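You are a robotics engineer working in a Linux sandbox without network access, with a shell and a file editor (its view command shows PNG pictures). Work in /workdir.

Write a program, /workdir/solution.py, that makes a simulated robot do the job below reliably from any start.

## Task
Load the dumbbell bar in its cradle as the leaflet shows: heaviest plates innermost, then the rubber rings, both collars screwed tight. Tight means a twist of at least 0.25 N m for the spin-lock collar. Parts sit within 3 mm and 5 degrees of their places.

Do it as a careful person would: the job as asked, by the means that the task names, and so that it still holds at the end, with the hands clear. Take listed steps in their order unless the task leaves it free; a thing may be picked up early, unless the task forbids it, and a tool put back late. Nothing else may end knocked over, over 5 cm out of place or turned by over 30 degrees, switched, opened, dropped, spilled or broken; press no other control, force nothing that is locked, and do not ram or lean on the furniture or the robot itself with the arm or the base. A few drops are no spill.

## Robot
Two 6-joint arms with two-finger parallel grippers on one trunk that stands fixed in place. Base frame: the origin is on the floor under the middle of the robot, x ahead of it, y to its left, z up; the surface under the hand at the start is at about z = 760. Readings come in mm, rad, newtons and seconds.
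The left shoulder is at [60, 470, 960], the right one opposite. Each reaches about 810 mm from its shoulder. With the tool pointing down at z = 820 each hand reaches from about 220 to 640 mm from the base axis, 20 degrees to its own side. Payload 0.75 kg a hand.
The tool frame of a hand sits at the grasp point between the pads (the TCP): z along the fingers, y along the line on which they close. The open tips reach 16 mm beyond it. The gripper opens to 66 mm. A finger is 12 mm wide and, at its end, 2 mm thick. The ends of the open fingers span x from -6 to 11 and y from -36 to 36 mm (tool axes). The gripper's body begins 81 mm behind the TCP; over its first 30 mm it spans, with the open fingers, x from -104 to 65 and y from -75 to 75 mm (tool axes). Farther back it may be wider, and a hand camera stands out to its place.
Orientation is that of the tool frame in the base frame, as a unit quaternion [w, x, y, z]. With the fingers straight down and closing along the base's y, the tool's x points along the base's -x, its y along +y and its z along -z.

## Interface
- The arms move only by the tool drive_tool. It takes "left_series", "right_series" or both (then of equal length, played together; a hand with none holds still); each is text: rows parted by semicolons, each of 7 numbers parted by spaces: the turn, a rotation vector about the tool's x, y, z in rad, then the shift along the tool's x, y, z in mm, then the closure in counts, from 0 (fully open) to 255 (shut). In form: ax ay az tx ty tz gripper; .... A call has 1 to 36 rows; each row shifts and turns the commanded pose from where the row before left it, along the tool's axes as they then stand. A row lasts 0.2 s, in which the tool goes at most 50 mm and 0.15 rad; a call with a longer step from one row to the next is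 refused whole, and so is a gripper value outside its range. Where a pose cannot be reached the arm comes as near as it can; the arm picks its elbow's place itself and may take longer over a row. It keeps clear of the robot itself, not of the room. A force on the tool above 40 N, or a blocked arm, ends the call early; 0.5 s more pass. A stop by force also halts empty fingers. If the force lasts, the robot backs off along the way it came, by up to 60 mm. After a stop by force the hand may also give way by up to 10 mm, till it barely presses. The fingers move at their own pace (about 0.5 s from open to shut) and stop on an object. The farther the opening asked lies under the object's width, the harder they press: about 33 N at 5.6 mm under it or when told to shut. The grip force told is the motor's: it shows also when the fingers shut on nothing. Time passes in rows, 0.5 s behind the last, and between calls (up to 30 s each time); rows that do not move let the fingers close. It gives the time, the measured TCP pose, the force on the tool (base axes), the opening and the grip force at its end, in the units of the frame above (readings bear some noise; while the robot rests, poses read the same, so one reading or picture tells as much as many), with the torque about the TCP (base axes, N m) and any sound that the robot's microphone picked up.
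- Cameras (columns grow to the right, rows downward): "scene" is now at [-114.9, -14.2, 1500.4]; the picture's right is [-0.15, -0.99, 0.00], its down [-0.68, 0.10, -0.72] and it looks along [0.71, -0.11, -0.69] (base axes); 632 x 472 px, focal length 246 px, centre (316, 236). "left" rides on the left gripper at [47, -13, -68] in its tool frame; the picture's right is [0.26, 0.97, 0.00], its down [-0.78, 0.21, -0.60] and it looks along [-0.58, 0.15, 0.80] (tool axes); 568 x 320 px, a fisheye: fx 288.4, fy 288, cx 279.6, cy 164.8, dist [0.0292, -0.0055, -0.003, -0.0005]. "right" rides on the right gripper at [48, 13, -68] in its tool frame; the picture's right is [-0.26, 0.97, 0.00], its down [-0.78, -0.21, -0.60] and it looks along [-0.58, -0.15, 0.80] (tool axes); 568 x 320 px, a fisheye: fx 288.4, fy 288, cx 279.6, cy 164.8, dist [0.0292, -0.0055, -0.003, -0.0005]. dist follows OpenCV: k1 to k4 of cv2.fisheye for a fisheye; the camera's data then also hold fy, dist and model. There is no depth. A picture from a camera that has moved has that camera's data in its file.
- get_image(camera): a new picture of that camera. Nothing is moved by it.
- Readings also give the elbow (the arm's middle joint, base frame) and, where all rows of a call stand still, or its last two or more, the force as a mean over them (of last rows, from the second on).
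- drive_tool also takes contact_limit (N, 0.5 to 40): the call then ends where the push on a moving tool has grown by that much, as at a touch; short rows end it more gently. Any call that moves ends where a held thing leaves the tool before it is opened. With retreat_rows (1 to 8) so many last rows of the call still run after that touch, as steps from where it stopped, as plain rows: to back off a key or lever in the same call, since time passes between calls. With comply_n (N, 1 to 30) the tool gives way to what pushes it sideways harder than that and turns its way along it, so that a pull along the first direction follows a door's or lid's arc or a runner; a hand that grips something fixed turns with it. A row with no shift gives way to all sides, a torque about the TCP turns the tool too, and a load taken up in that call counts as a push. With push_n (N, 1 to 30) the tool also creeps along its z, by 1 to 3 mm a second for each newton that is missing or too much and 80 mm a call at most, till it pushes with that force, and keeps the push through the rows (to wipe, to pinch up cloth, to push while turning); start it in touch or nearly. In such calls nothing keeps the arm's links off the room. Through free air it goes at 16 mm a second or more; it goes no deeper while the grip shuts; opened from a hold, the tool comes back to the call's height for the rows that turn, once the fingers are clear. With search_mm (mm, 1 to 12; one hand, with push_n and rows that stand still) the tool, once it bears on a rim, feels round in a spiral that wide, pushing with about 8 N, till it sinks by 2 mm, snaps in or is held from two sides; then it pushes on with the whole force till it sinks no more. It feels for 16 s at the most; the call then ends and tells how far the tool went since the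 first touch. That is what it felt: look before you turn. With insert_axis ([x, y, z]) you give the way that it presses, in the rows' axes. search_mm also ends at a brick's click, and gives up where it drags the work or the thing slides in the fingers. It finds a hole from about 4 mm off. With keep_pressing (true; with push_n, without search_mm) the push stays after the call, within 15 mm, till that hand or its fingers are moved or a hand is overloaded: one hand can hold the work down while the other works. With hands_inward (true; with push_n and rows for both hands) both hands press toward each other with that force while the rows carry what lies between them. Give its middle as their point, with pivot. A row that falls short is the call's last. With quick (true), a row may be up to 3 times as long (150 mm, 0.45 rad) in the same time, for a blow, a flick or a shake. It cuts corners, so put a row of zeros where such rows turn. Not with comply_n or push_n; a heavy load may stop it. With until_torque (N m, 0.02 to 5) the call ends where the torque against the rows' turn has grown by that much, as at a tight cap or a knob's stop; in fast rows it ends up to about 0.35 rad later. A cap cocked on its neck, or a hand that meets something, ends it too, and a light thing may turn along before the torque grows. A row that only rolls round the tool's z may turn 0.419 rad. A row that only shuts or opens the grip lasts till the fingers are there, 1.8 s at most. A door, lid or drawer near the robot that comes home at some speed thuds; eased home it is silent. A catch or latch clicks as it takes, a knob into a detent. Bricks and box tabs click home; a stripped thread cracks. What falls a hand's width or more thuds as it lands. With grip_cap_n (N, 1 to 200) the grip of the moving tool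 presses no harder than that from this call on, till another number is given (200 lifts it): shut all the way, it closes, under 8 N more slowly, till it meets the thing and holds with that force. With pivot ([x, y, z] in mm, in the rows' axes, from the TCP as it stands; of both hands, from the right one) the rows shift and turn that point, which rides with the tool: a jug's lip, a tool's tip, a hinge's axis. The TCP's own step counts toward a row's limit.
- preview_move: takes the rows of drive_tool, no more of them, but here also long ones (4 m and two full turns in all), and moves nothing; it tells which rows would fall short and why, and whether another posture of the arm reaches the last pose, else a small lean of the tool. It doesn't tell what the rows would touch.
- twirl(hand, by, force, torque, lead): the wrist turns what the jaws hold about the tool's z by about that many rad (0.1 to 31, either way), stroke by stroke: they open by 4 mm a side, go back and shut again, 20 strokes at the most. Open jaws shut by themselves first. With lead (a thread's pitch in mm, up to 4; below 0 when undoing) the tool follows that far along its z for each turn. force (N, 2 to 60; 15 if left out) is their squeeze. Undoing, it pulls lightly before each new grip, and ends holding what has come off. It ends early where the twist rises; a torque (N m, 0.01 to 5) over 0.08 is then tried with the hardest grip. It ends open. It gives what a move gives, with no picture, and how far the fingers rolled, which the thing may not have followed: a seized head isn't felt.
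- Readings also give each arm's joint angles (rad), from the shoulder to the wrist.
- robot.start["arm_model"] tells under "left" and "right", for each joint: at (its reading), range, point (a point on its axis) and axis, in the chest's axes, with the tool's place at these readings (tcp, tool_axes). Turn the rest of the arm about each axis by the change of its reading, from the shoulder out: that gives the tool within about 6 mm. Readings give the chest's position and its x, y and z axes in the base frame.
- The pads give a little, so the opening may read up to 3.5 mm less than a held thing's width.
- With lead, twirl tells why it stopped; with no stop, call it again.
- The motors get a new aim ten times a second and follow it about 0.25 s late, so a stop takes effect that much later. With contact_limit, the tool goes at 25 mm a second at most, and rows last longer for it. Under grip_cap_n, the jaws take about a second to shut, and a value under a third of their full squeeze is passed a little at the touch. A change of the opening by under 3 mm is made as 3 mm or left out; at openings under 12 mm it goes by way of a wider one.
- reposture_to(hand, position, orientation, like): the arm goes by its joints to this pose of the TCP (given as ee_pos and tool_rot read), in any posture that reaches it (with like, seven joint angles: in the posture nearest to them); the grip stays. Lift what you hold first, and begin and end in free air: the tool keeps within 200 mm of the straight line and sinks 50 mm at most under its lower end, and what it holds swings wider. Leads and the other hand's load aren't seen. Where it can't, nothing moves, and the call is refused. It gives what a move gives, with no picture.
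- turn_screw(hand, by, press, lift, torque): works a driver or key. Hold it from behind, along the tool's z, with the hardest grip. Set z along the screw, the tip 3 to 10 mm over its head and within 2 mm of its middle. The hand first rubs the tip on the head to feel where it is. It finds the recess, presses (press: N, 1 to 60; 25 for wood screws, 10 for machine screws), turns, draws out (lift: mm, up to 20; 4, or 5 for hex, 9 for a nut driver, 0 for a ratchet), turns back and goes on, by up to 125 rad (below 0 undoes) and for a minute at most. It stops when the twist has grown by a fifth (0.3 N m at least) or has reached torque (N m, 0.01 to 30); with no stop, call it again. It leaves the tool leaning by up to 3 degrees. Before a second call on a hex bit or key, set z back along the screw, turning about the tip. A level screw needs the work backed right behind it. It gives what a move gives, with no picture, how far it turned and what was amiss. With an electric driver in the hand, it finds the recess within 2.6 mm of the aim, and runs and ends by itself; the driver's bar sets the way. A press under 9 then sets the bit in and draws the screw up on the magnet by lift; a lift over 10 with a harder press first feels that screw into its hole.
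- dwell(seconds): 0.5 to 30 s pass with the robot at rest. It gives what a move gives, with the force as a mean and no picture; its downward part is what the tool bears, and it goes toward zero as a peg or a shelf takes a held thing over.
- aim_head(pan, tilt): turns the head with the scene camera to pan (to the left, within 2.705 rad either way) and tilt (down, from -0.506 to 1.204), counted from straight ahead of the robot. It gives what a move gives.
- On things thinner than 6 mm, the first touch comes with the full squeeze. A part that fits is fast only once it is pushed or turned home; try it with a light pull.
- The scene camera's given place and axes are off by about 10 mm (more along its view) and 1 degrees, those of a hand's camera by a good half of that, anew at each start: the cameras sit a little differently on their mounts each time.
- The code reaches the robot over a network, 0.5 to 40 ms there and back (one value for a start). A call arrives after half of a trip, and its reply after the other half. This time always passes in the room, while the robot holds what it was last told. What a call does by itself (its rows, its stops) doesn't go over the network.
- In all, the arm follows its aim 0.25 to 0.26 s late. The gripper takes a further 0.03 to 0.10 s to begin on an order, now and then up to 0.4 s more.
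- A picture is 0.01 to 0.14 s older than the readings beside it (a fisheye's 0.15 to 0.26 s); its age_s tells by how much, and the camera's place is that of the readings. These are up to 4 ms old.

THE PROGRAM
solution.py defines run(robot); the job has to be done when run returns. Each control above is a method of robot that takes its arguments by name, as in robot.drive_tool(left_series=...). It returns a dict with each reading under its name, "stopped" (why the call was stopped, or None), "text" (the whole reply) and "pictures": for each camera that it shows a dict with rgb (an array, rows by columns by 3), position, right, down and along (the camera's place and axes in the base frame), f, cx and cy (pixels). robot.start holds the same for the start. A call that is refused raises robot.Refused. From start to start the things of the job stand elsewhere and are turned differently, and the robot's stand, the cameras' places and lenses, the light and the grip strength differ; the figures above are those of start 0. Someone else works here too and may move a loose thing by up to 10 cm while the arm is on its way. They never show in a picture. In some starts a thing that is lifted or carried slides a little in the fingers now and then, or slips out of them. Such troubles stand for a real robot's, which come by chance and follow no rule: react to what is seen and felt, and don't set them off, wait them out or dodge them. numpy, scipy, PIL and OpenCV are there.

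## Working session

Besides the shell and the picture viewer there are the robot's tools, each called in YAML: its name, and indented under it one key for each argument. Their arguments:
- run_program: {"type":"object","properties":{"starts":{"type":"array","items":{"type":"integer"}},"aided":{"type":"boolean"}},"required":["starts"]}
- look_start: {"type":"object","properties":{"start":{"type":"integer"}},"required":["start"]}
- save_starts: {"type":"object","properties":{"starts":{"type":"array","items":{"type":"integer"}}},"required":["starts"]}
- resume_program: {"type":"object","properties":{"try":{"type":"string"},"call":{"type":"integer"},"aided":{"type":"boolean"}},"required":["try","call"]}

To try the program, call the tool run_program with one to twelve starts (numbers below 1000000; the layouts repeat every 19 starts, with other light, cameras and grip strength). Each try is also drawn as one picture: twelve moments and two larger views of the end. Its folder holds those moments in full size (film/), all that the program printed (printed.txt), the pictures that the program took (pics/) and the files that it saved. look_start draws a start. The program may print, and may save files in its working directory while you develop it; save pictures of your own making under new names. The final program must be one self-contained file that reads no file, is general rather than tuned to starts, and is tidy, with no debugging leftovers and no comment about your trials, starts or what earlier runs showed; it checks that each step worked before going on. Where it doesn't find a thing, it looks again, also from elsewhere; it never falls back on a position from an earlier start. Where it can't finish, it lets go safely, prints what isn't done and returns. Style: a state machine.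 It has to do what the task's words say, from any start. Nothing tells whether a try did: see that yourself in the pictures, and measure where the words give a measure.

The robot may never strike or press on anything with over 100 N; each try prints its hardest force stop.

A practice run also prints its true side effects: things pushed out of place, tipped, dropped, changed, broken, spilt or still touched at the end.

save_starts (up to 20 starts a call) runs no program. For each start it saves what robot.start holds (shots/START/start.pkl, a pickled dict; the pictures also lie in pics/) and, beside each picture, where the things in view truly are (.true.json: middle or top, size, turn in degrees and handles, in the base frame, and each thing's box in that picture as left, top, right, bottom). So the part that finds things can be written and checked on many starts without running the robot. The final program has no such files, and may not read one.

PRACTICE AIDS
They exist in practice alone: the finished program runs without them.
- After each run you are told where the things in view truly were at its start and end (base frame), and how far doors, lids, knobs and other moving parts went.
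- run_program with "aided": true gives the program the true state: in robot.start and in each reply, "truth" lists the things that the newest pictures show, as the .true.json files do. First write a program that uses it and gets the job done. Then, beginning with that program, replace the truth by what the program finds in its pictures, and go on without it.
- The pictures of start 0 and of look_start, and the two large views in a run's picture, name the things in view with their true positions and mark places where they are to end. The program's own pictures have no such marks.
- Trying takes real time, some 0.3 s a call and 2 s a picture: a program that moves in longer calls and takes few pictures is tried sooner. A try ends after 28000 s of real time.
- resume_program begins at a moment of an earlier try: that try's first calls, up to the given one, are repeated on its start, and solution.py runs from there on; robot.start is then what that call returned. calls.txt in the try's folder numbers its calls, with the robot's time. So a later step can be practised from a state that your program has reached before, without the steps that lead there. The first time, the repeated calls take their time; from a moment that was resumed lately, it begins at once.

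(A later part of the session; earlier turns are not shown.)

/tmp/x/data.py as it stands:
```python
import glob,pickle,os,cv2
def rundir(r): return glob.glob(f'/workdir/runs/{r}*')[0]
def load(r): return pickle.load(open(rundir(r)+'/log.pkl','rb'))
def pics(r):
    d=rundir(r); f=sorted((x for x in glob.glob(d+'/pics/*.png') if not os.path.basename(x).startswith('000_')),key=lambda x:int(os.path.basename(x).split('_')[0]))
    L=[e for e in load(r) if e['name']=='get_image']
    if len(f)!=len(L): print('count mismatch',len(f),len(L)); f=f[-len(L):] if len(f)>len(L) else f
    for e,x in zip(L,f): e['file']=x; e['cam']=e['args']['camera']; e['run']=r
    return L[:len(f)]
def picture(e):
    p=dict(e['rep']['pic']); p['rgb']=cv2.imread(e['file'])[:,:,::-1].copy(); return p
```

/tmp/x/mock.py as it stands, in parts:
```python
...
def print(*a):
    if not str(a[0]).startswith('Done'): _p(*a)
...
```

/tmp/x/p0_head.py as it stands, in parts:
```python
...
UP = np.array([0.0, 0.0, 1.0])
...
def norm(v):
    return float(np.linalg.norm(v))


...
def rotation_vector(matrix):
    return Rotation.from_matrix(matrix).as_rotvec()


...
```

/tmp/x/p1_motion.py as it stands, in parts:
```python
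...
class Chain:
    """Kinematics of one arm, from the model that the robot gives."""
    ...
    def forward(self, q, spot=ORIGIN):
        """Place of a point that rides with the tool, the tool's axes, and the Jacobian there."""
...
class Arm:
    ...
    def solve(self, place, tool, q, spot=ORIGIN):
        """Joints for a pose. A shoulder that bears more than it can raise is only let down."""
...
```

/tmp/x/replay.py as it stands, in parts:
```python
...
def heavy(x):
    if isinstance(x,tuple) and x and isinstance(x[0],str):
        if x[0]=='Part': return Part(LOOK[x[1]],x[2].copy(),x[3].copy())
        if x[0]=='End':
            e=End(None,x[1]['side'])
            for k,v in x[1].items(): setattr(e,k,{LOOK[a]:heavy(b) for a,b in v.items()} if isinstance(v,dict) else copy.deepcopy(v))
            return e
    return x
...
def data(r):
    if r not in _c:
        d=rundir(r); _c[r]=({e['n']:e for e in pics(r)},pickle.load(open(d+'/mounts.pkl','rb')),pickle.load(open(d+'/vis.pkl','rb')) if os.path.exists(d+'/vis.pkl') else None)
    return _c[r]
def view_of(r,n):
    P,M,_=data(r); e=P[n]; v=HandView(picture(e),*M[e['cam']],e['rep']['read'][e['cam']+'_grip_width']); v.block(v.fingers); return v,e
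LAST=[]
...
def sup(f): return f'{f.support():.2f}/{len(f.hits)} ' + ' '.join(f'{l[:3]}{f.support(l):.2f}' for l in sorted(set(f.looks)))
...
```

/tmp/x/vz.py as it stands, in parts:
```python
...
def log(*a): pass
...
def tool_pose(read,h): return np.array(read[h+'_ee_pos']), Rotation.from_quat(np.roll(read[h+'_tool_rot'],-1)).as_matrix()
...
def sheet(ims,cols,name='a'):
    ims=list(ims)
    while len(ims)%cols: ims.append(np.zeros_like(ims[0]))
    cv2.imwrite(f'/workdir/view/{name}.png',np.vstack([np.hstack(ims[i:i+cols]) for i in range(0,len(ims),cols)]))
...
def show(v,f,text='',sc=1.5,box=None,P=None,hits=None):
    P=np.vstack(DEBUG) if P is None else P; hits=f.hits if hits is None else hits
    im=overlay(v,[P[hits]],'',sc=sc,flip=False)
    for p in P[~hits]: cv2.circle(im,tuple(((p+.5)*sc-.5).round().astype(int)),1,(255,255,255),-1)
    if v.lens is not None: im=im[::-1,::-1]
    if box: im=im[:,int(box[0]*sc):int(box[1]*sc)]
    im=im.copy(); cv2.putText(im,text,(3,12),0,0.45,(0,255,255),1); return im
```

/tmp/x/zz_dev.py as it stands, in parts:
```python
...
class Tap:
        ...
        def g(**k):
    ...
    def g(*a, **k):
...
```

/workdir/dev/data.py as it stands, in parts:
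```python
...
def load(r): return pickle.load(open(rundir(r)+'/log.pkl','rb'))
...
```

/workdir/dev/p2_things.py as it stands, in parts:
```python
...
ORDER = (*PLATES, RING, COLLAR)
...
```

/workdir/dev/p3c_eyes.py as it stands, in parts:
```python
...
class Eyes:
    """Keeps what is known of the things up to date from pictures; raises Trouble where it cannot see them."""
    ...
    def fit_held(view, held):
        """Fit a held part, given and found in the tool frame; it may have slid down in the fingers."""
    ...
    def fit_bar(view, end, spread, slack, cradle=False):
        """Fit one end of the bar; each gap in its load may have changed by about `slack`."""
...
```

```bash
cd /workdir/dev; export OMP_NUM_THREADS=1 OPENBLAS_NUM_THREADS=1; cat > po.py <<'E'
import glob,pickle,numpy as np,os
np.set_printoptions(precision=0,suppress=True,linewidth=200)
A=[];B=[];C=[];D=[]
for d in sorted(glob.glob('../runs/028_*')+glob.glob('../runs/030_*')):
    V=pickle.load(open(d+'/vis.pkl','rb'))
    for side in (1,-1):
        rec={}
        for r in V:
            if r['name']=='fit_bar' and r['out'] is not None and r['args'][1][1]['side']==side:
                e=r['after'][1][1]; t=r['tag'].split()[0]
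                if t=='sight_bar' and 'head' not in rec: rec['head']=r['args'][1][1]['tip']; rec['redhead']=r['args'][1][1]['waiting']['red'][2]
                if t=='aim' and 'collar' in r['tag']: t='aimc'
                rec.setdefault(t,[]).append(e['tip'])
            if r['name']=='refine' and r['out'] is not None and r['args'][1][1]['side']==side and r['out'][1]=='red':
                rec.setdefault('red',[]).append(r['out'][2])
        if 'aim' not in rec: continue
        a=rec['aim'][1]; s=rec['sight_bar'][0]; p=rec['push'][0]; hp=rec['head']+rec['red'][1]-rec['redhead']
        A.append(a-s);B.append(a-hp);C.append(p-s);D.append(p-a)
        print(d[8:],side,'sight-head',s-rec['head'],'aim-sight',a-s,'aim-viaRed',a-hp,'push-sight',p-s,'push-aim',p-a, 'screw-push',rec['screw'][0]-p if 'screw' in rec else '')
for n,X in zip('ABCD',(A,B,C,D)): print(n,np.sqrt((np.array(X)**2).mean(0)),np.abs(X).max(0))
E
python3 po.py
```

```text
028_start0 1 sight-head [-34.  16.  -6.] aim-sight [-0. -2.  5.] aim-viaRed [-7.  9. -2.] push-sight [-6. -3. -1.] push-aim [-6. -0. -6.] screw-push [-4. -4.  1.]
028_start0 -1 sight-head [-31.  18.  -9.] aim-sight [ 1. -0. 10.] aim-viaRed [-10. -10.  -3.] push-sight [-8.  1.  4.] push-aim [-10.   1.  -7.] screw-push [-5.  3.  2.]
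028_start1 1 sight-head [-13. -15.  -2.] aim-sight [ -9. -10.   4.] aim-viaRed [-1.  7.  2.] push-sight [-8.  1. -4.] push-aim [ 0. 12. -8.] screw-push [-5. -5. -1.]
028_start1 -1 sight-head [-17. -17.  -3.] aim-sight [-0.  2.  4.] aim-viaRed [-8. -7. -3.] push-sight [-6.  1.  0.] push-aim [-6. -0. -4.] screw-push [-3.  1.  1.]
028_start11 1 sight-head [-7. -9. -1.] aim-sight [-2.  1.  3.] aim-viaRed [-2.  1.  0.] push-sight [-7.  4. -5.] push-aim [-5.  3. -7.] screw-push [-5. -4. -1.]
028_start11 -1 sight-head [-4.  1. -9.] aim-sight [-7.  3. 16.] aim-viaRed [-10.  -2.   2.] push-sight [-10.  -3.   4.] push-aim [ -3.  -6. -12.] screw-push [-7.  3. -1.]
028_start13 1 sight-head [-6. 19.  5.] aim-sight [  4.  12. -11.] aim-viaRed [-2.  1. -1.] push-sight [13.  8.  3.] push-aim [ 8. -4. 14.] screw-push [10.  6.  1.]
028_start13 -1 sight-head [-1. 23. -2.] aim-sight [-3. -2.  3.] aim-viaRed [ 4. -3.  2.] push-sight [-3. -7.  1.] push-aim [ 1. -5. -3.] screw-push [-2. -0. -2.]
028_start14 1 sight-head [  8. -16.   2.] aim-sight [-4.  5. -3.] aim-viaRed [ 1. -8.  0.] push-sight [2. 9. 1.] push-aim [6. 4. 4.] screw-push 
028_start14 -1 sight-head [  3. -14.  -3.] aim-sight [ 2. -1.  1.] aim-viaRed [-4.  3. -6.] push-sight [-3.  2.  2.] push-aim [-5.  4.  1.] screw-push 
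028_start17 1 sight-head [-14.  -1.   6.] aim-sight [ 11.  16. -12.] aim-viaRed [-3.  1. -3.] push-sight [12. -1.  6.] push-aim [  1. -17.  19.] screw-push [13. 10.  4.]
028_start17 -1 sight-head [-12.  -7. -18.] aim-sight [10.  1. 18.] aim-viaRed [-2. 11.  1.] push-sight [-6.  7. 11.] push-aim [-16.   6.  -6.] screw-push [-2.  3.  5.]
028_start2 1 sight-head [-8.  9. -3.] aim-sight [-2. -3.  4.] aim-viaRed [-5.  6.  0.] push-sight [-4.  2. -1.] push-aim [-2.  4. -5.] screw-push 
028_start3 1 sight-head [-14.  27.  -4.] aim-sight [ 1. -5.  4.] aim-viaRed [-4.  4. -2.] push-sight [-7. -4. -1.] push-aim [-8.  1. -5.] screw-push [-1. -4.  3.]
028_start3 -1 sight-head [-3. 26. -6.] aim-sight [-3.  2. 11.] aim-viaRed [-5.  1. -1.] push-sight [-7. -2.  3.] push-aim [-4. -4. -7.] screw-push [-5.  4. -1.]
028_start4 1 sight-head [ -7. -13.  -4.] aim-sight [ 9.  9. -2.] aim-viaRed [-5.  2. -3.] push-sight [ 2. -1.  6.] push-aim [-7. -9.  8.] screw-push [8. 3. 6.]
028_start4 -1 sight-head [-5. -8.  4.] aim-sight [-8. -2. -4.] aim-viaRed [-0. -8.  2.] push-sight [  2. -10.  -2.] push-aim [ 9. -8.  2.] screw-push [-3. -5. -7.]
028_start5 1 sight-head [13.  4. -0.] aim-sight [-1.  8. -3.] aim-viaRed [ 1. -3. -2.] push-sight [5. 5. 3.] push-aim [ 6. -3.  6.] screw-push [-0.  3.  0.]
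028_start5 -1 sight-head [  5.  10. -15.] aim-sight [ 12. -14.  13.] aim-viaRed [-4.  3. -5.] push-sight [ 3. -3. 20.] push-aim [-9. 11.  7.] screw-push [ 7. -2.  6.]
028_start6 1 sight-head [-2. 16. -9.] aim-sight [  3. -17.  10.] aim-viaRed [-8. 12. -4.] push-sight [-19. -13.  -8.] push-aim [-21.   3. -18.] screw-push [ -8. -12.   5.]
028_start6 -1 sight-head [ 3. 13.  5.] aim-sight [ -3. -12.  -7.] aim-viaRed [ 1. -4.  2.] push-sight [  9. -11.   3.] push-aim [12.  0. 10.] screw-push [  5. -10.  -3.]
028_start7 1 sight-head [-11. -18.  -0.] aim-sight [ 2.  5. -0.] aim-viaRed [-4.  5. -1.] push-sight [1. 4. 1.] push-aim [-1. -1.  1.] screw-push [ 3.  1. -1.]
028_start7 -1 sight-head [ -5. -14.   2.] aim-sight [ 2. -9. -5.] aim-viaRed [-4. -0. -1.] push-sight [ 6. -5.  3.] push-aim [4. 4. 9.] screw-push [ 7. -5. -0.]
030_start10 1 sight-head [-14. -24.   3.] aim-sight [ 3. 15. -6.] aim-viaRed [-2.  5. -1.] push-sight [6. 8. 5.] push-aim [ 3. -6. 11.] screw-push [ 7.  7. -1.]
030_start10 -1 sight-head [ -6. -21. -10.] aim-sight [1. 4. 9.] aim-viaRed [-7. -3. -3.] push-sight [-12.   6.   1.] push-aim [-13.   2.  -8.] screw-push [-3.  5.  2.]
030_start12 1 sight-head [ 5.  8. -2.] aim-sight [-2.  1.  5.] aim-viaRed [-2.  4.  1.] push-sight [-4.  3.  2.] push-aim [-1.  1. -3.] screw-push [-3. -0. -2.]
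030_start12 -1 sight-head [ 20.  24. -16.] aim-sight [-15.   4.  23.] aim-viaRed [-5.  9.  7.] push-sight [-22.  -8.   6.] push-aim [ -7. -12. -17.] screw-push [-15.   7.  -6.]
030_start14 1 sight-head [ 16. -17.   1.] aim-sight [-4.  5. -1.] aim-viaRed [ 6. -8.  1.] push-sight [2. 8. 3.] push-aim [6. 3. 5.] screw-push [ 1.  3. -1.]
030_start14 -1 sight-head [  1. -14.  -4.] aim-sight [ 3. -2.  3.] aim-viaRed [-5.  3. -5.] push-sight [-4.  2.  3.] push-aim [-7.  4.  0.] screw-push [1. 2. 3.]
030_start15 1 sight-head [-10.  -3.   1.] aim-sight [ 6.  3. -4.] aim-viaRed [-3.  6. -4.] push-sight [-0. -4.  1.] push-aim [-7. -7.  5.] screw-push [1. 0. 3.]
030_start15 -1 sight-head [ 1. -1. -7.] aim-sight [-5. -1.  9.] aim-viaRed [-4. -5. -0.] push-sight [-9. -4.  3.] push-aim [-5. -3. -6.] screw-push 
030_start16 1 sight-head [12.  7. -9.] aim-sight [ -7. -26.  17.] aim-viaRed [-8.  3. -1.] push-sight [-17. -13. -11.] push-aim [-10.  13. -28.] screw-push 
030_start16 -1 sight-head [ 4.  4. -0.] aim-sight [-4. -4.  2.] aim-viaRed [ 0. -5.  0.] push-sight [ 1. -7.  2.] push-aim [ 5. -3.  0.] screw-push 
030_start18 1 sight-head [ -7. -12.  -2.] aim-sight [5. 7. 1.] aim-viaRed [-7.  4. -2.] push-sight [0. 0. 4.] push-aim [-4. -7.  3.] screw-push [2. 1. 1.]
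030_start18 -1 sight-head [ -7. -15.  -6.] aim-sight [5. 1. 6.] aim-viaRed [-11.   4.  -1.] push-sight [-10.   7.   1.] push-aim [-15.   6.  -5.] screw-push [-1.  5.  6.]
030_start2 1 sight-head [-8.  9. -2.] aim-sight [-2. -4.  4.] aim-viaRed [-3.  5.  0.] push-sight [-5.  1. -1.] push-aim [-3.  5. -5.] screw-push [-2. -3.  1.]
030_start2 -1 sight-head [-6.  8. -7.] aim-sight [ 2. -2.  6.] aim-viaRed [-8. -1. -3.] push-sight [-7.  3.  2.] push-aim [-9.  5. -3.] screw-push [-0.  2.  5.]
030_start6 1 sight-head [-3. 15. -9.] aim-sight [  4. -15.  11.] aim-viaRed [-8. 13. -4.] push-sight [-18. -13.  -8.] push-aim [-22.   1. -19.] screw-push [ -8. -12.   6.]
030_start6 -1 sight-head [ 2. 14.  4.] aim-sight [ -3. -13.  -7.] aim-viaRed [ 4. -3.  2.] push-sight [  8. -12.   3.] push-aim [12.  1. 10.] screw-push [ 5. -7. -4.]
030_start8 1 sight-head [10.  8. -8.] aim-sight [ 4. -8.  8.] aim-viaRed [-12.  -7.  -2.] push-sight [-9. -7. -0.] push-aim [-13.   1.  -8.] screw-push [-3. -7.  5.]
030_start8 -1 sight-head [11.  3. -3.] aim-sight [-3.  2.  6.] aim-viaRed [-2. -3. -0.] push-sight [-6. -1.  1.] push-aim [-3. -3. -5.] screw-push [-3.  2. -0.]
030_start9 1 sight-head [-18.  -8.   6.] aim-sight [-4. 10. -6.] aim-viaRed [-1. 10.  1.] push-sight [ 3. 14. -3.] push-aim [7. 4. 3.] screw-push [-1.  5. -7.]
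030_start9 -1 sight-head [-17.  11.   9.] aim-sight [  1. -18. -15.] aim-viaRed [ 2. -4.  4.] push-sight [ 13. -13.   4.] push-aim [12.  5. 18.] screw-push [  9. -12.   1.]
A [5. 9. 9.] [15. 26. 23.]
B [5. 6. 3.] [12. 13.  7.]
C [9. 7. 5.] [22. 14. 20.]
D [ 9.  6. 10.] [22. 17. 28.]
```

```bash
cd /workdir/dev; export OMP_NUM_THREADS=1 OPENBLAS_NUM_THREADS=1; cat > r6.py <<'E'
# redo fit_bar with a wider spread
from replay import *
import replay
np.set_printoptions(precision=1,suppress=True,linewidth=200)
ims=[]
k=float(sys.argv[1])
for a in sys.argv[2:]:
    r,ns=a.split(':')
    for n in map(int,ns.split(',')):
        v,e=view_of(r,n); LAST.clear()
        for rec in data(r)[2]:
            if rec['n']!=n: continue
            a=[heavy(x) for x in rec['args']]
            if rec['name']=='fit_held': Eyes.fit_held(v,*a[1:]); continue
            a[1].arm=type('A',(),dict(name=e['cam'])); a[2]=np.multiply(a[2],k); t=time.time(); t0=a[1].tip
            try: Eyes.fit_bar(v,*a[1:],**rec['kw']); res='ok'
            except Trouble as t_: res='FAIL'
            f,p=LAST[-1]; print(r,n,e['tag'],res,f.values[:3],sup(f),f'{time.time()-t:.1f}s')
            ims.append(show(v,None,f'{r} {n} {e["tag"]}',1.0,None,p,f.hits))
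sheet(ims,3)
E
python3 r6.py 2 030_start16:35,37,39,223,351,462,464,466,506,508,510,567
```

```text
030_start16 35 aim 1 kg plate ok [-12.8 -25.3  12.2] 0.93/72 met0.91 rib0.88 thr0.76 2.1s
030_start16 37 aim 1 kg plate ok [ 18.1 -52.9  -7.7] 0.50/191 met0.56 rib0.37 thr0.58 2.2s
030_start16 39 aim 1 kg plate ok [ 16.3 -53.6  -4.1] 0.50/143 met0.43 rib0.41 thr0.66 2.4s
030_start16 223 push 0.75 kg plate ok [-16.3  17.4 -28. ] 0.88/238 blu0.85 met0.86 red0.88 3.3s
030_start16 351 push 0.5 kg plate ok [-16.1  18.7 -29.7] 0.91/336 blu0.91 met0.92 red0.77 yel0.92 4.2s
030_start16 462 aim 0.25 kg plate ok [-11.3 -25.4  12. ] 0.68/174 blu0.25 met0.90 rib0.31 thr0.62 yel0.83 4.1s
030_start16 464 aim 0.25 kg plate ok [-11.4 -26.9  11.6] 0.71/153 met0.89 rib0.37 thr0.54 yel0.82 4.0s
030_start16 466 aim 0.25 kg plate ok [-12.4 -27.5  11.3] 0.72/131 met0.90 rib0.29 thr0.49 yel0.82 3.6s
030_start16 506 aim 0.25 kg plate ok [-13.3 -29.1  14.2] 0.67/168 met0.89 rib0.34 thr0.52 yel0.82 3.9s
030_start16 508 aim 0.25 kg plate FAIL [ 23.5 -60.    1.1] 0.48/192 blu0.25 met0.36 rib0.34 thr0.76 yel0.19 3.8s
030_start16 510 aim 0.25 kg plate FAIL [-2.9 -0.1 24. ] 0.37/124 blu0.00 met0.38 rib0.19 thr0.85 yel0.00 3.9s
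030_start16 567 aim 0.25 kg plate FAIL [ 22.1 -58.4  -3.1] 0.48/196 blu0.00 met0.42 rib0.33 thr0.70 yel0.26 4.0s
```

View /workdir/view/a.png

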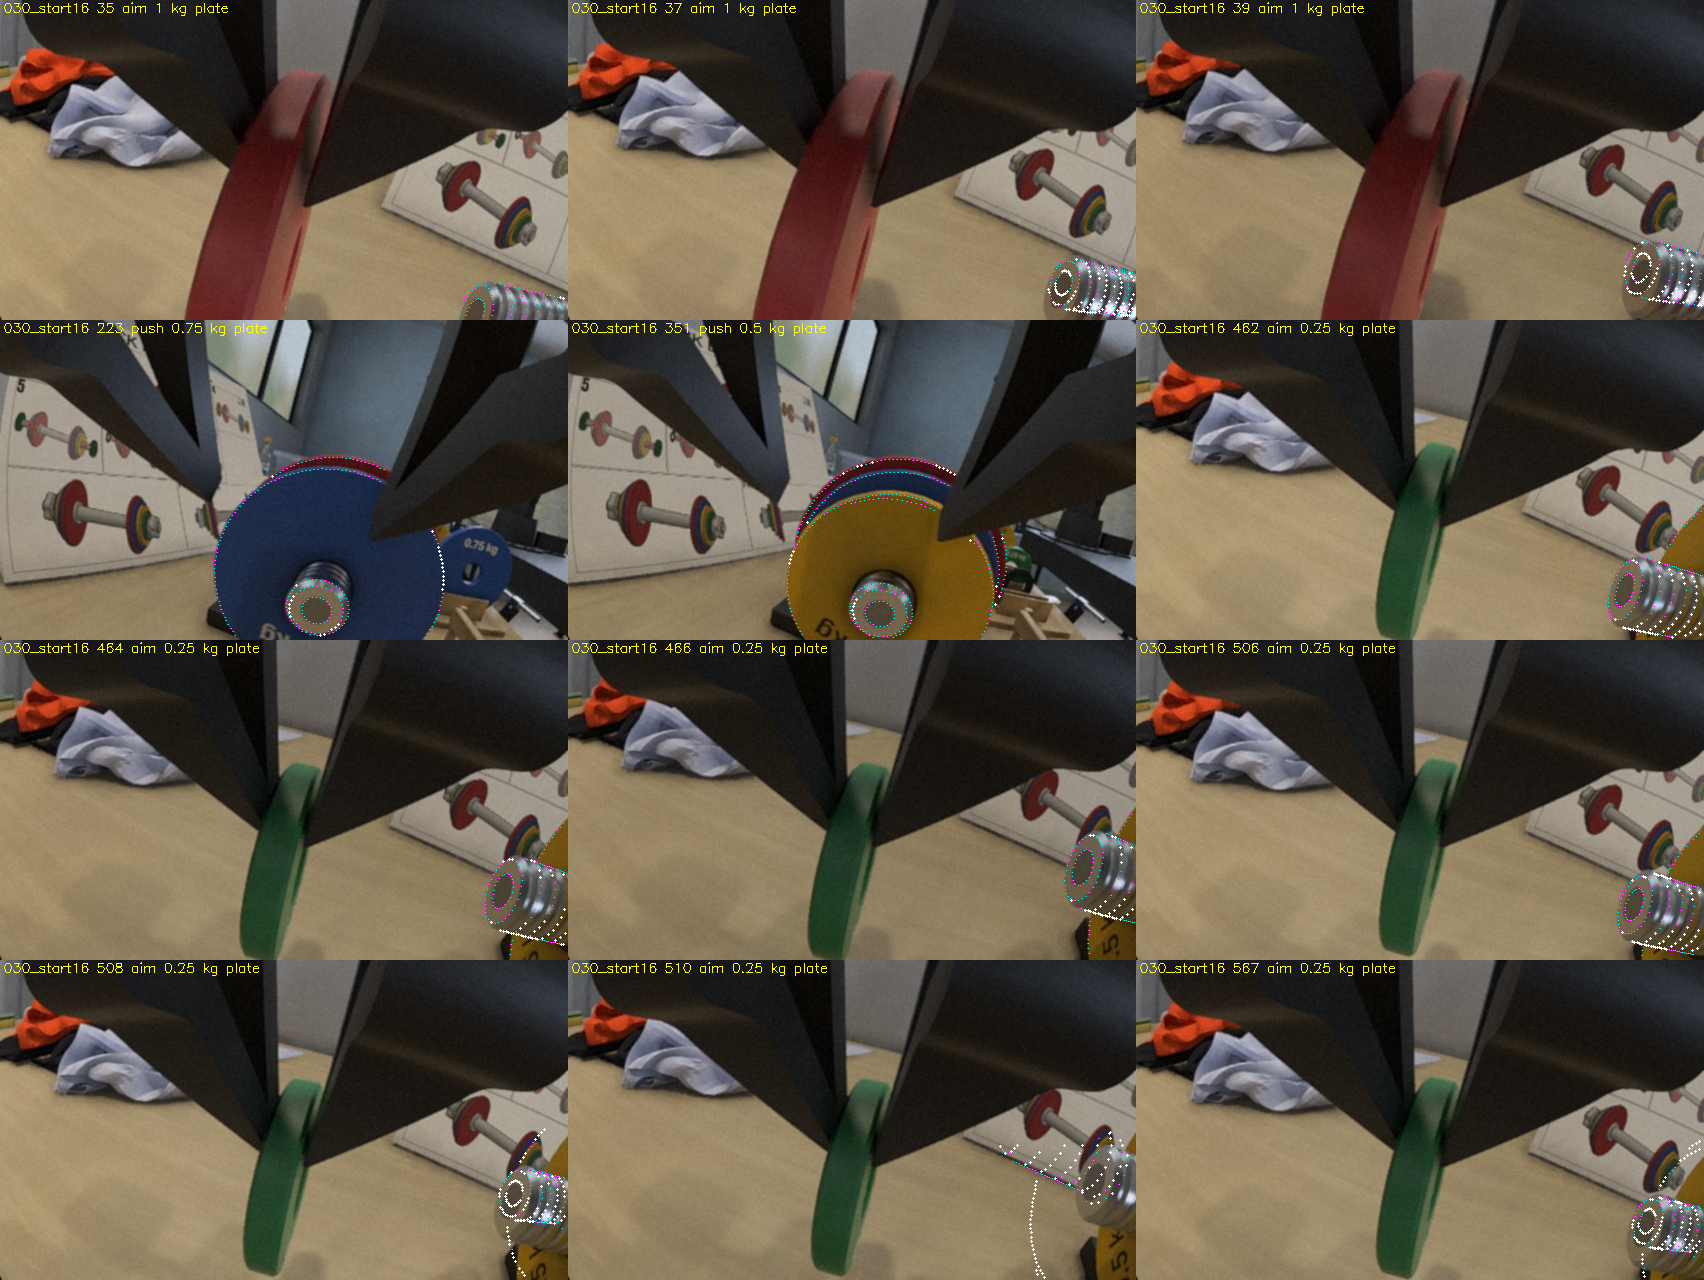

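```bash
cd /workdir/dev; export OMP_NUM_THREADS=1 OPENBLAS_NUM_THREADS=1; cat data.py | head -40; head -c 1500 vz.py; python3 - <<'E'
import pickle
L=pickle.load(open('../runs/030_start16/log.pkl','rb'))
e=[x for x in L if x['name']=='get_image'][8]
print(e['rep'].keys(), e['rep']['truth'][:2])
import glob; print(glob.glob('../shots/*/start.pkl')[:3])
s=pickle.load(open(glob.glob('../shots/*/start.pkl')[0],'rb')); print(s['arm_model']['left'])
E
```

```text
import glob,pickle,os,cv2
def rundir(r): return f'/workdir/runs/{r}' if os.path.isdir(f'/workdir/runs/{r}') else glob.glob(f'/workdir/runs/{r}*')[0]
def load(r): return pickle.load(open(rundir(r)+'/log.pkl','rb'))
def pics(r):
    d=rundir(r); f=sorted((x for x in glob.glob(d+'/pics/*.png') if not os.path.basename(x).startswith('000_')),key=lambda x:int(os.path.basename(x).split('_')[0]))
    L=[e for e in load(r) if e['name']=='get_image']
    if len(f)!=len(L): print('count mismatch',len(f),len(L)); f=f[-len(L):] if len(f)>len(L) else f
    for e,x in zip(L,f): e['file']=x; e['cam']=e['args']['camera']; e['run']=r
    return L[:len(f)]
def picture(e):
    p=dict(e['rep']['pic']); p['rgb']=cv2.imread(e['file'])[:,:,::-1].copy(); return p
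import sys,os; sys.path.insert(0,'/workdir/dev')
from data import *
from scipy.ndimage import gaussian_filter1d, maximum_filter1d, correlate1d
DEBUG=[]
def log(*a): pass
for f in ('p0_head','p1_motion','p2_things','p3a_fit','p3b_looks','p3c_eyes'):
    if os.path.exists(f'/workdir/dev/{f}.py'): exec(compile(open(f'/workdir/dev/{f}.py').read(),f+'.py','exec'))
np.set_printoptions(precision=1,suppress=True,linewidth=220)
def tool_pose(read,h): return np.array(read[h+'_ee_pos']), Rotation.from_quat(np.roll(read[h+'_tool_rot'],-1)).as_matrix()
def overlay(view,pts,text='',sc=1.0,flip=True,crop=None):
    im=cv2.resize(view.rgb[:,:,::-1].astype(np.uint8),None,fx=sc,fy=sc,interpolation=cv2.INTER_CUBIC if sc>=1 else cv2.INTER_AREA)
    for P in pts:
        for p in (P+0.5)*sc-0.5:
            x,y=int(round(p[0])),int(round(p[1]))
            if 0<=x<im.shape[1] and 0<=y<im.shape[0]: im[y,x]=(255,0,255); im[y,max(x-1,0)]=(255,255,0)
    if flip: im=im[::-1,::-1].copy()
    if crop: im=im[int(crop[1]*sc):int(crop[3]*sc),int(crop[0]*sc):int(crop[2]*sc)].copy()
    cv2.putText(im,text,(3,12),0,0.4,(0,255,255),1); return im
def sheet(ims,cols,name='a'):
    ims=list(ims)
    while len(ims)%cols: ims.append(np.zeros_like(ims[0]))
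    cv2.imwrite(f'/workdir/view/{name}.png',np.vstack([np.hstack(ims[i:i+cols]) for i in range(0,len(ims),cols)]))
_P,CAL=pickle.load(open('/workdir/dev/fing.pkl','rb'))
KIND={k.name:k for k in ORDER}
def startno(r): return int(rundir(r).split('start')[1])
def hdict_keys(['stopped', 'text', 'taken', 'truth', 'pic', 'read']) [{'name': 'change plate', 'centre': [355.0, 335.0, 815.0], 'size': [93.0, 93.0, 10.0], 'yaw': 88.0, 'tilt': 90, 'foot_top_z': [769.0, 862.0]}, {'name': 'change plate', 'centre': [355.0, 243.0, 833.0], 'size': [128.0, 128.0, 10.0], 'yaw': 87.0, 'tilt': 90, 'foot_top_z': [769.0, 897.0]}]
['../shots/3/start.pkl', '../shots/138/start.pkl', '../shots/134/start.pkl']
{'at': [1.05226, 0.25569, 0.00017, 1.11945, -0.0007, 1.78006, 1.04912], 'range': [[-3.05433, 3.05433], [-1.81514, 1.22173], [0.0, 0.0], [0.03491, 3.10669], [-3.05433, 3.05433], [-1.8326, 2.19911], [-3.05433, 3.05433]], 'point': [[60.0, 470.0, -48.0], [60.0, 470.0, 0.0], [60.0, 470.0, 0.0], [126.2, 354.0, 275.2], [223.4, 183.6, 314.0], [272.0, 98.4, 333.5], [271.3, 99.7, 228.7]], 'axis': [[0.0, 0.0, -1.0], [0.8686, 0.4955, 0.0], [0.0, 0.0, 0.0], [0.8686, 0.4955, 0.0], [-0.4861, 0.852, -0.1943], [0.8685, 0.4957, 0.0008], [0.0061, -0.0123, 0.9999]], 'slides': [False, False, False, False, False, False, False], 'tcp': [270.8, 100.9, 133.7], 'tool_axes': [[-1.0, 0.0022, 0.0054], [0.0023, 0.9999, 0.0123], [-0.0053, 0.0123, -0.9999]]}
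```

```bash
cd /workdir/dev; export OMP_NUM_THREADS=1 OPENBLAS_NUM_THREADS=1; cat > kc.py <<'E'
# kinematic error model test
from vz import *
s=pickle.load(open('../shots/3/start.pkl','rb')); CH={h:Chain(s['arm_model'][h],np.array(s['chest position'])) for h in ('left','right')}
LOOK={k.look:k for k in ORDER}
OBS={}
for d in sorted(glob.glob('../runs/028_*')+glob.glob('../runs/030_*')):
    V=pickle.load(open(d+'/vis.pkl','rb')); L={e['n']:e for e in pickle.load(open(d+'/log.pkl','rb')) if e['name']=='get_image'}
    for r in V:
        if r['out'] is None or r['n'] not in L: continue
        e=L[r['n']]; h=e['args']['camera']; T=e['rep'].get('truth') or []; q=np.array(e['rep']['read'][h+'_joint angles'])[CH[h].live]; side=1 if h=='left' else -1
        if r['name']=='fit_bar':
            b=[t for t in T if t['name']=='dumbbell bar']
            if not b or r['out'][2]<0.6: continue
            a=np.radians(b[0]['yaw']); u=np.array([np.cos(a),np.sin(a),0]); u*=np.sign(u[1])*side
            E_=r['after'][1][1]; OBS.setdefault((d[8:],h),[]).append((r['tag'],q,E_['tip'],E_['axis'],np.array(b[0]['centre'])+u*148,u))
        elif r['name'] in('refine',) and r['out'][1]!='black':
            k=LOOK[r['out'][1]]; c=[t for t in T if t['name'] in('change plate','spin-lock collar') and abs(t['size'][0]-2*k.radius)<2]
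            if not c: continue
            t=min(c,key=lambda t:norm(t['centre']-r['out'][2])); OBS.setdefault((d[8:],h),[]).append((r['tag'],q,r['out'][2],None,np.array(t['centre']),None))
pickle.dump((OBS,),open('kc.pkl','wb'))
def skew(v): return np.array([[0,-v[2],v[1]],[v[2],0,-v[0]],[-v[1],v[0],0]])
def rows(h,q,p):
    tcp,R,J=CH[h].forward(q); J=CH[h].forward(q,R.T@(p-tcp))[2]
    Jt=np.vstack([np.hstack([R,-skew(p-tcp)@R]),np.hstack([np.zeros((3,3)),R])])
    return np.hstack([J,Jt])
if __name__=='__main__':
  for name,sd in (('joints',[.04]*6+[1e-4]*3+[1e-6]*3),('joints+tool',[.04]*6+[2]*3+[.02]*3)):
    sd=np.array(sd); X=[];RES={}
    for (d,h),O in OBS.items():
        A=[];y=[];tags=[]
        for tag,q,p,ax,P,U in O:
            M=rows(h,q,p); A.append(M[:3]/2); y.append((P-p)/2); tags.append(tag.split()[0])
            if ax is not None: A.append(-skew(ax)@M[3:]/0.02); y.append((U-ax)/0.02); tags.append('ax '+tag.split()[0])
        A_=np.vstack(A)*sd; y_=np.concatenate(y); x=np.linalg.solve(A_.T@A_+np.eye(12),A_.T@y_); X.append(x*sd)
        for t,r in zip(tags,(y_-A_@x).reshape(-1,3)): RES.setdefault(t,[]).append(r*(1.15 if t.startswith('ax') else 2))
    X=np.array(X)*np.r_[[57.3]*6,1,1,1,[57.3]*3]
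    print(name,'mean L',X[[k[1]=='left' for k in OBS]].mean(0),'mean R',X[[k[1]=='right' for k in OBS]].mean(0),'sd',X.std(0))
    for t,r in RES.items(): print('  ',t,len(r),'mean',np.mean(r,0),'sd',np.std(r,0),'max',np.abs(r).max(0))
E
python3 kc.py
```

```text
joints mean L [-0.1 -0.1  0.1  0.6 -0.2  0.3  0.   0.  -0.   0.   0.  -0. ] mean R [-0.  -0.1  0.3  0.3 -0.3 -0.8  0.   0.  -0.  -0.   0.  -0. ] sd [1.  0.7 1.  2.5 1.5 2.2 0.  0.  0.  0.  0.  0. ]
   sight_bar 335 mean [-0.2 -0.1 -0.4] sd [1.2 2.5 1.5] max [ 3.5 12.2 11.1]
   ax sight_bar 335 mean [-0.  -0.   0.2] sd [0.3 0.2 0.7] max [2.8 0.5 2.7]
   grasp 437 mean [-1.2  0.3  0.2] sd [2.3 2.8 2.2] max [10.1 17.3 13.5]
   aim 739 mean [ 0.  -0.   0.1] sd [1.  1.5 0.8] max [ 7.7 10.7  5.1]
   ax aim 739 mean [ 0.  -0.  -0.2] sd [0.7 0.2 0.6] max [4.1 0.6 5.3]
   push 478 mean [ 0.3 -0.1 -0. ] sd [0.8 1.2 0.5] max [4.5 5.1 2.4]
   ax push 478 mean [ 0.1 -0.  -0.4] sd [0.3 0.2 0.5] max [2.7 0.6 2.5]
   take_collar 154 mean [-0.1 -0.2  0. ] sd [0.9 1.7 0.7] max [3.2 5.6 2.1]
   ax take_collar 154 mean [ 0.2 -0.   0.1] sd [0.4 0.2 0.5] max [1.  0.5 1.4]
   screw 297 mean [-0.1 -0.2 -0. ] sd [1.2 2.  1. ] max [4.2 5.  3.7]
   ax screw 297 mean [-0.  -0.  -0.2] sd [0.5 0.2 0.6] max [1.2 0.5 1.5]
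joints+tool mean L [-0.1  0.  -0.   0.6 -0.1  0.3  0.3  0.4 -0.2  0.2  0.  -0.1] mean R [-0.   0.  -0.1  0.4 -0.1 -0.6  0.8  0.  -0.6 -0.1  0.2 -0.2] sd [1.  0.3 0.5 2.5 1.1 1.8 1.  0.9 1.9 0.3 0.3 0.4]
   sight_bar 335 mean [-0.   0.1 -0.5] sd [0.7 2.1 1.5] max [ 3.4 10.9 10.2]
   ax sight_bar 335 mean [-0.  -0.   0.1] sd [0.4 0.2 0.7] max [2.7 0.5 2.7]
   grasp 437 mean [-1.   0.1 -0.1] sd [1.8 2.1 1.8] max [ 8.4 13.9 10.3]
   aim 739 mean [ 0.2 -0.1  0.1] sd [1.  1.5 0.8] max [ 7.9 10.   5.2]
   ax aim 739 mean [ 0.1 -0.  -0.1] sd [0.6 0.2 0.5] max [4.5 0.6 5.5]
   push 478 mean [ 0.1  0.  -0. ] sd [0.7 1.  0.5] max [4.3 4.3 3.2]
   ax push 478 mean [-0.  -0.  -0.4] sd [0.3 0.2 0.3] max [3.2 0.6 1.7]
   take_collar 154 mean [-0.4 -0.1  0.1] sd [0.8 0.8 1. ] max [2.4 2.7 3.2]
   ax take_collar 154 mean [-0.  -0.   0.1] sd [0.5 0.1 0.4] max [1.4 0.5 1.9]
   screw 297 mean [-0.1 -0.   0.2] sd [1.  0.7 0.5] max [3.7 2.  1.8]
   ax screw 297 mean [-0.2 -0.   0. ] sd [0.5 0.2 0.2] max [1.7 0.5 1.2]
```

```bash
cd /workdir/dev; export OMP_NUM_THREADS=1 OPENBLAS_NUM_THREADS=1; cat > kc2.py <<'E'
# sequential filter test
from vz import *
s=pickle.load(open('../shots/3/start.pkl','rb')); CH={h:Chain(s['arm_model'][h],np.array(s['chest position'])) for h in ('left','right')}
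OBS,=pickle.load(open('kc.pkl','rb'))
HEAD={}
for d,h in OBS:
    V=pickle.load(open(f'../runs/{d}/vis.pkl','rb')); side=1 if h=='left' else -1
    e=[r for r in V if r['name']=='fit_bar' and r['args'][1][1]['side']==side][0]['args'][1][1]; HEAD[d,h]=e['tip'],e['outward']
print('head yaw err',np.std([(HEAD[k][1]-O[0][5])[0]*57 for k,O in OBS.items()]),'tip',np.std([(HEAD[k][0]-O[0][4]) for k,O in OBS.items()],0))
def test(useplate,sp=2.5,sa=0.015,qn=0.5):
  ERR={};FIN=[];PE={}
  for (d,h),O in OBS.items():
    ch=CH[h]; tip0,u0=HEAD[d,h]; lev=np.cross(UP,u0)
    x=np.r_[np.zeros(6),tip0[:2],850,0]; P=np.diag(np.r_[np.radians([1,.5,.7,2.5,1.3,2]),15,15,2,0.02]**2); seen=set()
    for tag,q,p,ax,Pt,U in O:
        tcp,R,_=ch.forward(q); loc=R.T@(p-tcp); pc,Rc,J=ch.forward(q+x[:6],loc); t=tag.split()[0]
        if ax is None:
            PE.setdefault('first' if 'g' not in seen else 'later',[]).append(pc-Pt); seen.add('g')
            if not useplate: continue
            H=np.zeros((1,10)); H[0,:6]=J[2]; y=np.array([Pt[2]-pc[2]]); N=np.array([3.5])
        else:
            a=Rc@R.T@ax; H=np.zeros((5,10)); H[:3,:6]=J[:3]; H[:3,6:9]=-np.eye(3)
            dA=np.cross(J[3:].T,a).T; H[3,:6]=dA[2]; H[4,:6]=lev@dA; H[4,9]=-1
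            y=np.r_[x[6:9]-pc,-a[2],x[9]-lev@a]; N=np.r_[[sp]*3,sa,sa]
            if t=='aim' and 'collar' in tag: t='aimc'
            ERR.setdefault(t+(' later' if t in seen else ' first'),[]).append(np.r_[y[:3],y[3:]*57]); seen.add(t)
            P[6:9,6:9]+=np.diag([qn,qn,0.05])**2; P[9,9]+=0.002**2
        K=P@H.T@np.linalg.inv(H@P@H.T+np.diag(N**2)); x=x+K@y; P=P-K@H@P
    FIN.append(x[6:9]-[o for o in O if o[3] is not None][-1][4])
  print('== plate',useplate,sp,sa,qn,'final tip err',np.std(FIN,0))
  for t,r in sorted(ERR.items()): print('  ',t,len(r),'rms',np.sqrt(np.mean(np.square(r),0)),'max',np.abs(r).max(0))
  for t,r in sorted(PE.items()): print('   plate',t,len(r),'rms',np.sqrt(np.mean(np.square(r),0)),'max',np.abs(r).max(0))
test(0);test(1)
E
python3 kc2.py
```

```text
Traceback (most recent call last):
  File "/workdir/dev/kc2.py", line 9, in <module>
    print('head yaw err',np.std([(HEAD[k][1]-O[0][5])[0]*57 for k,O in OBS.items()]),'tip',np.std([(HEAD[k][0]-O[0][4]) for k,O in OBS.items()],0))
                                  ~~~~~~~~~~^~~~~~~~
TypeError: unsupported operand type(s) for -: 'float' and 'NoneType'
```

```bash
cd /workdir/dev; export OMP_NUM_THREADS=1 OPENBLAS_NUM_THREADS=1; python3 - <<'E'
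s=open('kc.py').read()
s=s.replace("    for r in V:\n        if r['out'] is None","    b=[t for e in L.values() for t in e['rep'].get('truth') or [] if t['name']=='dumbbell bar']\n    for r in V:\n        if r['out'] is None")
s=s.replace("b=[t for t in T if t['name']=='dumbbell bar']\n            if not b or r['out'][2]<0.6: continue","b=[t for t in T if t['name']=='dumbbell bar'] or b")
open('kc.py','w').write(s)
E
python3 kc.py | head -12; python3 kc2.py
```

```text
joints mean L [-0.1 -0.1  0.1  0.6 -0.2  0.3  0.   0.  -0.   0.   0.  -0. ] mean R [-0.  -0.1  0.3  0.3 -0.3 -0.8  0.   0.  -0.  -0.   0.  -0. ] sd [1.  0.7 1.  2.5 1.5 2.2 0.  0.  0.  0.  0.  0. ]
   sight_bar 337 mean [-0.2 -0.2 -0.4] sd [1.2 2.5 1.7] max [ 3.5 12.1 15. ]
   ax sight_bar 337 mean [-0.  -0.   0.2] sd [0.4 0.2 0.7] max [2.8 0.5 2.7]
   grasp 437 mean [-1.2  0.3  0.1] sd [2.3 2.8 2.2] max [10.1 17.3 13.5]
   aim 741 mean [ 0.  -0.   0.1] sd [1.  1.5 0.8] max [ 7.7 10.7  5.1]
   ax aim 741 mean [ 0.  -0.  -0.2] sd [0.7 0.2 0.6] max [4.1 0.6 5.3]
   push 479 mean [ 0.3 -0.1 -0. ] sd [0.8 1.2 0.6] max [4.3 6.4 5.3]
   ax push 479 mean [ 0.1 -0.  -0.4] sd [0.3 0.2 0.6] max [2.6 0.6 7.1]
   take_collar 154 mean [-0.1 -0.3  0. ] sd [0.9 1.7 0.7] max [3.2 5.6 2.1]
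   ax take_collar 154 mean [ 0.2 -0.   0.1] sd [0.4 0.2 0.5] max [1.  0.5 1.4]
   screw 299 mean [-0.1 -0.1 -0. ] sd [1.2 2.  1. ] max [4.2 5.3 3.7]
   ax screw 299 mean [-0.  -0.  -0.2] sd [0.5 0.2 0.6] max [1.5 0.5 1.5]
head yaw err 0.7620442996106777 tip [10.4 11.6  0.5]
== plate 0 2.5 0.015 0.5 final tip err [4.9 6.1 0.9]
   aim first 43 rms [4.8 4.3 5.6 0.9 1.2] max [12.7 11.  15.2  1.9  3. ]
   aim later 584 rms [1.2 1.4 1.2 0.5 0.6] max [ 8.7 10.1  7.7  4.9  4.2]
   aimc first 37 rms [0.7 2.1 0.5 0.7 0.3] max [ 2.  10.8  1.3  1.6  0.9]
   aimc later 77 rms [0.5 1.5 0.4 0.6 0.2] max [1.5 8.6 1.  1.4 0.7]
   push first 43 rms [2.5 2.2 1.4 0.8 0.8] max [5.5 5.5 4.4 2.9 3.8]
   push later 436 rms [0.9 1.4 0.7 0.5 0.3] max [4.2 5.6 6.  6.7 2.5]
   screw first 37 rms [1.  1.  1.3 0.4 0.4] max [2.3 3.6 3.5 1.  1. ]
   screw later 262 rms [1.2 1.1 1.  0.3 0.5] max [3.7 7.3 3.4 0.9 1. ]
   sight_bar first 44 rms [11.8 14.1  6.7  2.4  2.1] max [34.3 27.2 17.   6.9  3.9]
   sight_bar later 293 rms [0.9 2.  1.4 0.7 0.4] max [ 4.7 11.2  4.4  2.5  2.9]
   take_collar first 37 rms [0.7 1.3 1.1 0.3 0.3] max [1.9 5.8 2.1 1.1 0.8]
   take_collar later 117 rms [1.  1.1 0.8 0.5 0.4] max [3.5 5.5 1.8 1.8 1.4]
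   plate first 44 rms [6.  9.7 5.2] max [15.6 25.5 16.8]
   plate later 393 rms [5.4 5.8 2.3] max [16.3 21.7 14.7]
== plate 1 2.5 0.015 0.5 final tip err [4.9 6.1 0.9]
   aim first 43 rms [4.7 5.4 3.6 0.9 1.3] max [15.6 18.7 11.4  1.9  2.9]
   aim later 584 rms [1.2 1.5 1.1 0.5 0.6] max [ 8.5 10.1  7.7  4.9  4.4]
   aimc first 37 rms [0.6 2.1 0.5 0.7 0.3] max [ 1.9 10.8  1.2  1.6  1. ]
   aimc later 77 rms [0.5 1.5 0.4 0.7 0.2] max [1.5 8.6 1.  1.5 0.7]
   push first 43 rms [2.4 2.2 1.4 0.8 0.9] max [4.8 5.6 4.3 3.  4. ]
   push later 436 rms [0.9 1.4 0.7 0.5 0.3] max [4.1 5.5 6.  6.7 2.6]
   screw first 37 rms [1.  1.  1.3 0.4 0.4] max [2.3 3.6 3.4 1.  1. ]
   screw later 262 rms [1.2 1.1 1.  0.3 0.5] max [3.7 7.3 3.4 0.9 1.1]
   sight_bar first 44 rms [11.8 14.1  6.7  2.4  2.1] max [34.3 27.2 17.   6.9  3.9]
   sight_bar later 293 rms [0.9 2.  1.4 0.7 0.4] max [ 4.7 11.   4.4  2.5  2.9]
   take_collar first 37 rms [0.7 1.3 1.1 0.3 0.3] max [1.9 5.7 2.  1.  0.8]
   take_collar later 117 rms [1.  1.1 0.8 0.5 0.4] max [3.5 5.5 1.8 1.8 1.3]
   plate first 44 rms [6.  9.7 5.2] max [15.6 25.5 16.8]
   plate later 393 rms [5.2 6.1 1.8] max [14.8 23.3  7.3]
```

```bash
cd /workdir/dev; export OMP_NUM_THREADS=1 OPENBLAS_NUM_THREADS=1; mkdir -p old8; cp p*.py zz_dev.py old8/; cat > kc3.py <<'E'
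from vz import *
s=pickle.load(open('../shots/3/start.pkl','rb')); CH={h:Chain(s['arm_model'][h],np.array(s['chest position'])) for h in ('left','right')}
D=[];S={}
for d in sorted(glob.glob('../runs/030_*')+glob.glob('../runs/028_*')):
    M=pickle.load(open(d+'/mounts.pkl','rb'))
    for e in pickle.load(open(d+'/log.pkl','rb')):
        if e['name']=='get_image' and e['args']['camera']!='scene':
            h=e['args']['camera']; p=e['rep']['pic']; g=M[h][0]
            axes=Rotation.from_matrix([p[k] for k in("right","down","along")]).as_matrix(); tool=axes.T@g[1]; tcp=np.array(p['position'])-tool@g[0]
            t,R=tool_pose(e['rep']['read'],h); D.append((norm(tcp-t),norm(rotation_vector(R.T@tool))*1000))
    for r in pickle.load(open(d+'/vis.pkl','rb')):
        if r['name']=='fit_bar' and r['out'] is not None: S.setdefault(r['tag'].split()[0],[]).append(r['out'][2])
np.set_printoptions(precision=2)
print(np.percentile(D,[50,90,99,100],axis=0))
for k,v in S.items(): print(k,len(v),np.percentile(v,[0,1,5,20,50]),(np.array(v)<0.62).sum())
E
python3 kc3.py; cat mock.py | head -80
```

```text
[[0.7  2.12]
 [1.56 3.61]
 [2.04 4.84]
 [2.44 6.14]]
sight_bar 337 [0.57 0.62 0.7  0.76 0.82] 5
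aim 741 [0.54 0.64 0.7  0.77 0.83] 3
push 479 [0.51 0.87 0.88 0.91 0.93] 1
take_collar 154 [0.74 0.75 0.79 0.83 0.87] 0
screw 299 [0.56 0.7  0.77 0.82 0.88] 2
"""kinematic dry run over all layouts: mock.py [starts]"""
import sys,pickle,json,glob; sys.path.insert(0,'/workdir/dev')
DEBUG=None
for f in ('p0_head','p1_motion','p2_things','p3a_fit','p3b_looks','p3c_eyes','p4_job'): exec(compile(open(f'/workdir/dev/{f}.py').read(),f+'.py','exec'))
np.set_printoptions(precision=1,suppress=True,linewidth=220)
class R:
    Refused=RuntimeError
def go(s,seed,putback):
    rng=np.random.default_rng(seed); r=R(); r.start=pickle.load(open(f'/workdir/shots/{s}/start.pkl','rb'))
    T=[t for f in glob.glob(f'/workdir/shots/{s}/pics/*.true.json') for t in json.load(open(f))['things']]
    B=np.array({11:(475,170,850.),13:(475,-80,850.),14:(475,-80,850.),17:(525,-30,850.)}.get(s,(475,70,850.) if s in(1,5,6,7,8,12,18) else (525,20,850.)))
    Q={}; W={}; note={}
    def mx(k,v,tag):
        if v>note.get(k,(-1e9,))[0]: note[k]=(round(float(v),2),tag)
    Arm.q=property(lambda a: Q.setdefault(a.name,np.array(a.reading('joint angles'))[a.chain.live]).copy())
    Arm.width=property(lambda a: W.get(a.name,66)); Arm.lead=lambda a,q,w: np.zeros(6); Arm.flex=lambda a,q,f,sp: np.zeros(6)
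    def send(a,aims,rest=1,**o):
        for q in aims:
            tag=f'{a.name[0]}:{job.state}:{job.kind.look}'
            if q[1]<a.q[1]-2e-3: mx('liftload',a.shoulder_load(a.q),tag)
            mx('step',np.abs(q-a.q).max(),tag); mx('-q4',-q[4],tag); mx('-q2',-q[2],tag); mx('q3',abs(q[3]),tag)
            mx('limit',-np.min(np.r_[q-a.chain.range[:,0],a.chain.range[:,1]-q]),tag)
            Q[a.name]=q.copy(); a.aim=q
            if job.held and job.state in('thread',) and job.kind is not COLLAR:
                t=a.pose()[1]; mx('pitchdev',np.degrees(norm(rotation_vector(t@job.line[1].T))),tag); mx('normdev',np.degrees(norm(np.cross(t[:,1],job.line[1][:,1]))),tag)
            if job.held and job.kind is not COLLAR: mx('pitch',np.degrees(np.arccos(-a.pose()[1][2,2])),tag)
    Arm.send=send; Arm.anchor=lambda a: None; Cell.call=lambda *a,**k: None
    def jaws(a,o,wait=True): W[a.name]=o if o else (50 if job.kind is COLLAR else job.kind.thickness)
    Arm.jaws=jaws; Arm.roll=lambda a,q,angle,f: 0.5
    err={h:rng.normal(size=3)*0.04 for h in('left','right')}; off={h:rng.normal(size=3)*4 for h in err}
    def E(a): t=a.pose()[1]; return t@np.cross(err[a.name],[0,0,200.])+off[a.name]+rng.normal(size=3), rotation(t@err[a.name]).T
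    def true(end,k):
        name={RING:'rubber ring',COLLAR:'spin-lock collar'}.get(k,'change plate')
        c=[t for t in T if t['name']==name and abs(t['size'][0]-2*k.radius)<2 and (t['centre'][1]-B[1])*end.side>0]
        if c: return np.array(c[0]['centre'])
        i=([BLUE,GREEN,RING,RED,COLLAR,YELLOW] if end.side>0 else [BLUE,RING,GREEN,RED,COLLAR,YELLOW]).index(k)
        return np.array([B[0]-170,B[1]+end.side*(85+46*i),769+k.radius])
    def survey(e,ends):
        h=rng.normal(size=3)*[20,10,3]
        for end in ends:
            end.outward=end.axis=np.array([0,end.side,0.]); end.rough=B+h+end.outward*BAR_HALF; end.tip=end.rough+end.offset
            end.note_row([Part(k,true(end,k)+h,end.outward) for k in PLATES if k not in end.loaded])
    def see(e,end,p,*a): d,t=E(end.arm); return Part(p.kind,true(end,p.kind)-d,t@end.outward)
    def bar(v,end,*a,**k):
        d,t=E(end.arm); end.tip=B+end.outward*BAR_HALF-d; end.axis=t@end.outward
        if end.rough is not None: end.offset,end.rough=end.tip-end.rough,None
        if end.outermost is COLLAR and job.state=='screw': end.loaded[COLLAR]=130
        return Fit(None,0,np.ones(99,bool),np.array([end.outermost.look if end.loaded else '']*99))
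    Eyes.survey=survey; Eyes.find=Eyes.refine=see; Eyes.look=lambda *a: None; Eyes.fit_held=staticmethod(lambda v,h: h); Eyes.fit_bar=staticmethod(bar)
    Eyes.calibrate=lambda e,a: e.mounts.update({a.name:0})
    job=Job(r); done=set()
    while job.state:
        job.state=job.advance()
        if putback and job.state=='thread' and (job.end.side,job.kind) not in done: done.add((job.end.side,job.kind)); job.troubles=3; job.state='recover'
    print(s,seed,' '.join(f'{k}={v[0]}({v[1]})' for k,v in note.items() if v[0]>dict(liftload=12.05,step=.5,q3=1.45,limit=-.1,pitchdev=9,normdev=1.5,pitch=58)[k] ) if 0 else ' '.join(f'{k}={v[0]}({v[1]})' for k,v in note.items() if v[0]>{'liftload':12.1,'step':.5,'q3':2.1,'limit':-.1,'pitchdev':9,'normdev':1.5,'pitch':52,'-q4':-.3,'-q2':-.45}[k]))
_p=print
def print(*a):
    if not str(a[0]).startswith('Done'): _p(*a)
pb=int(sys.argv[1]); n=int(sys.argv[2])
for s in map(int,sys.argv[3:]):
    for seed in range(n): go(s,seed+s*100,pb)
```

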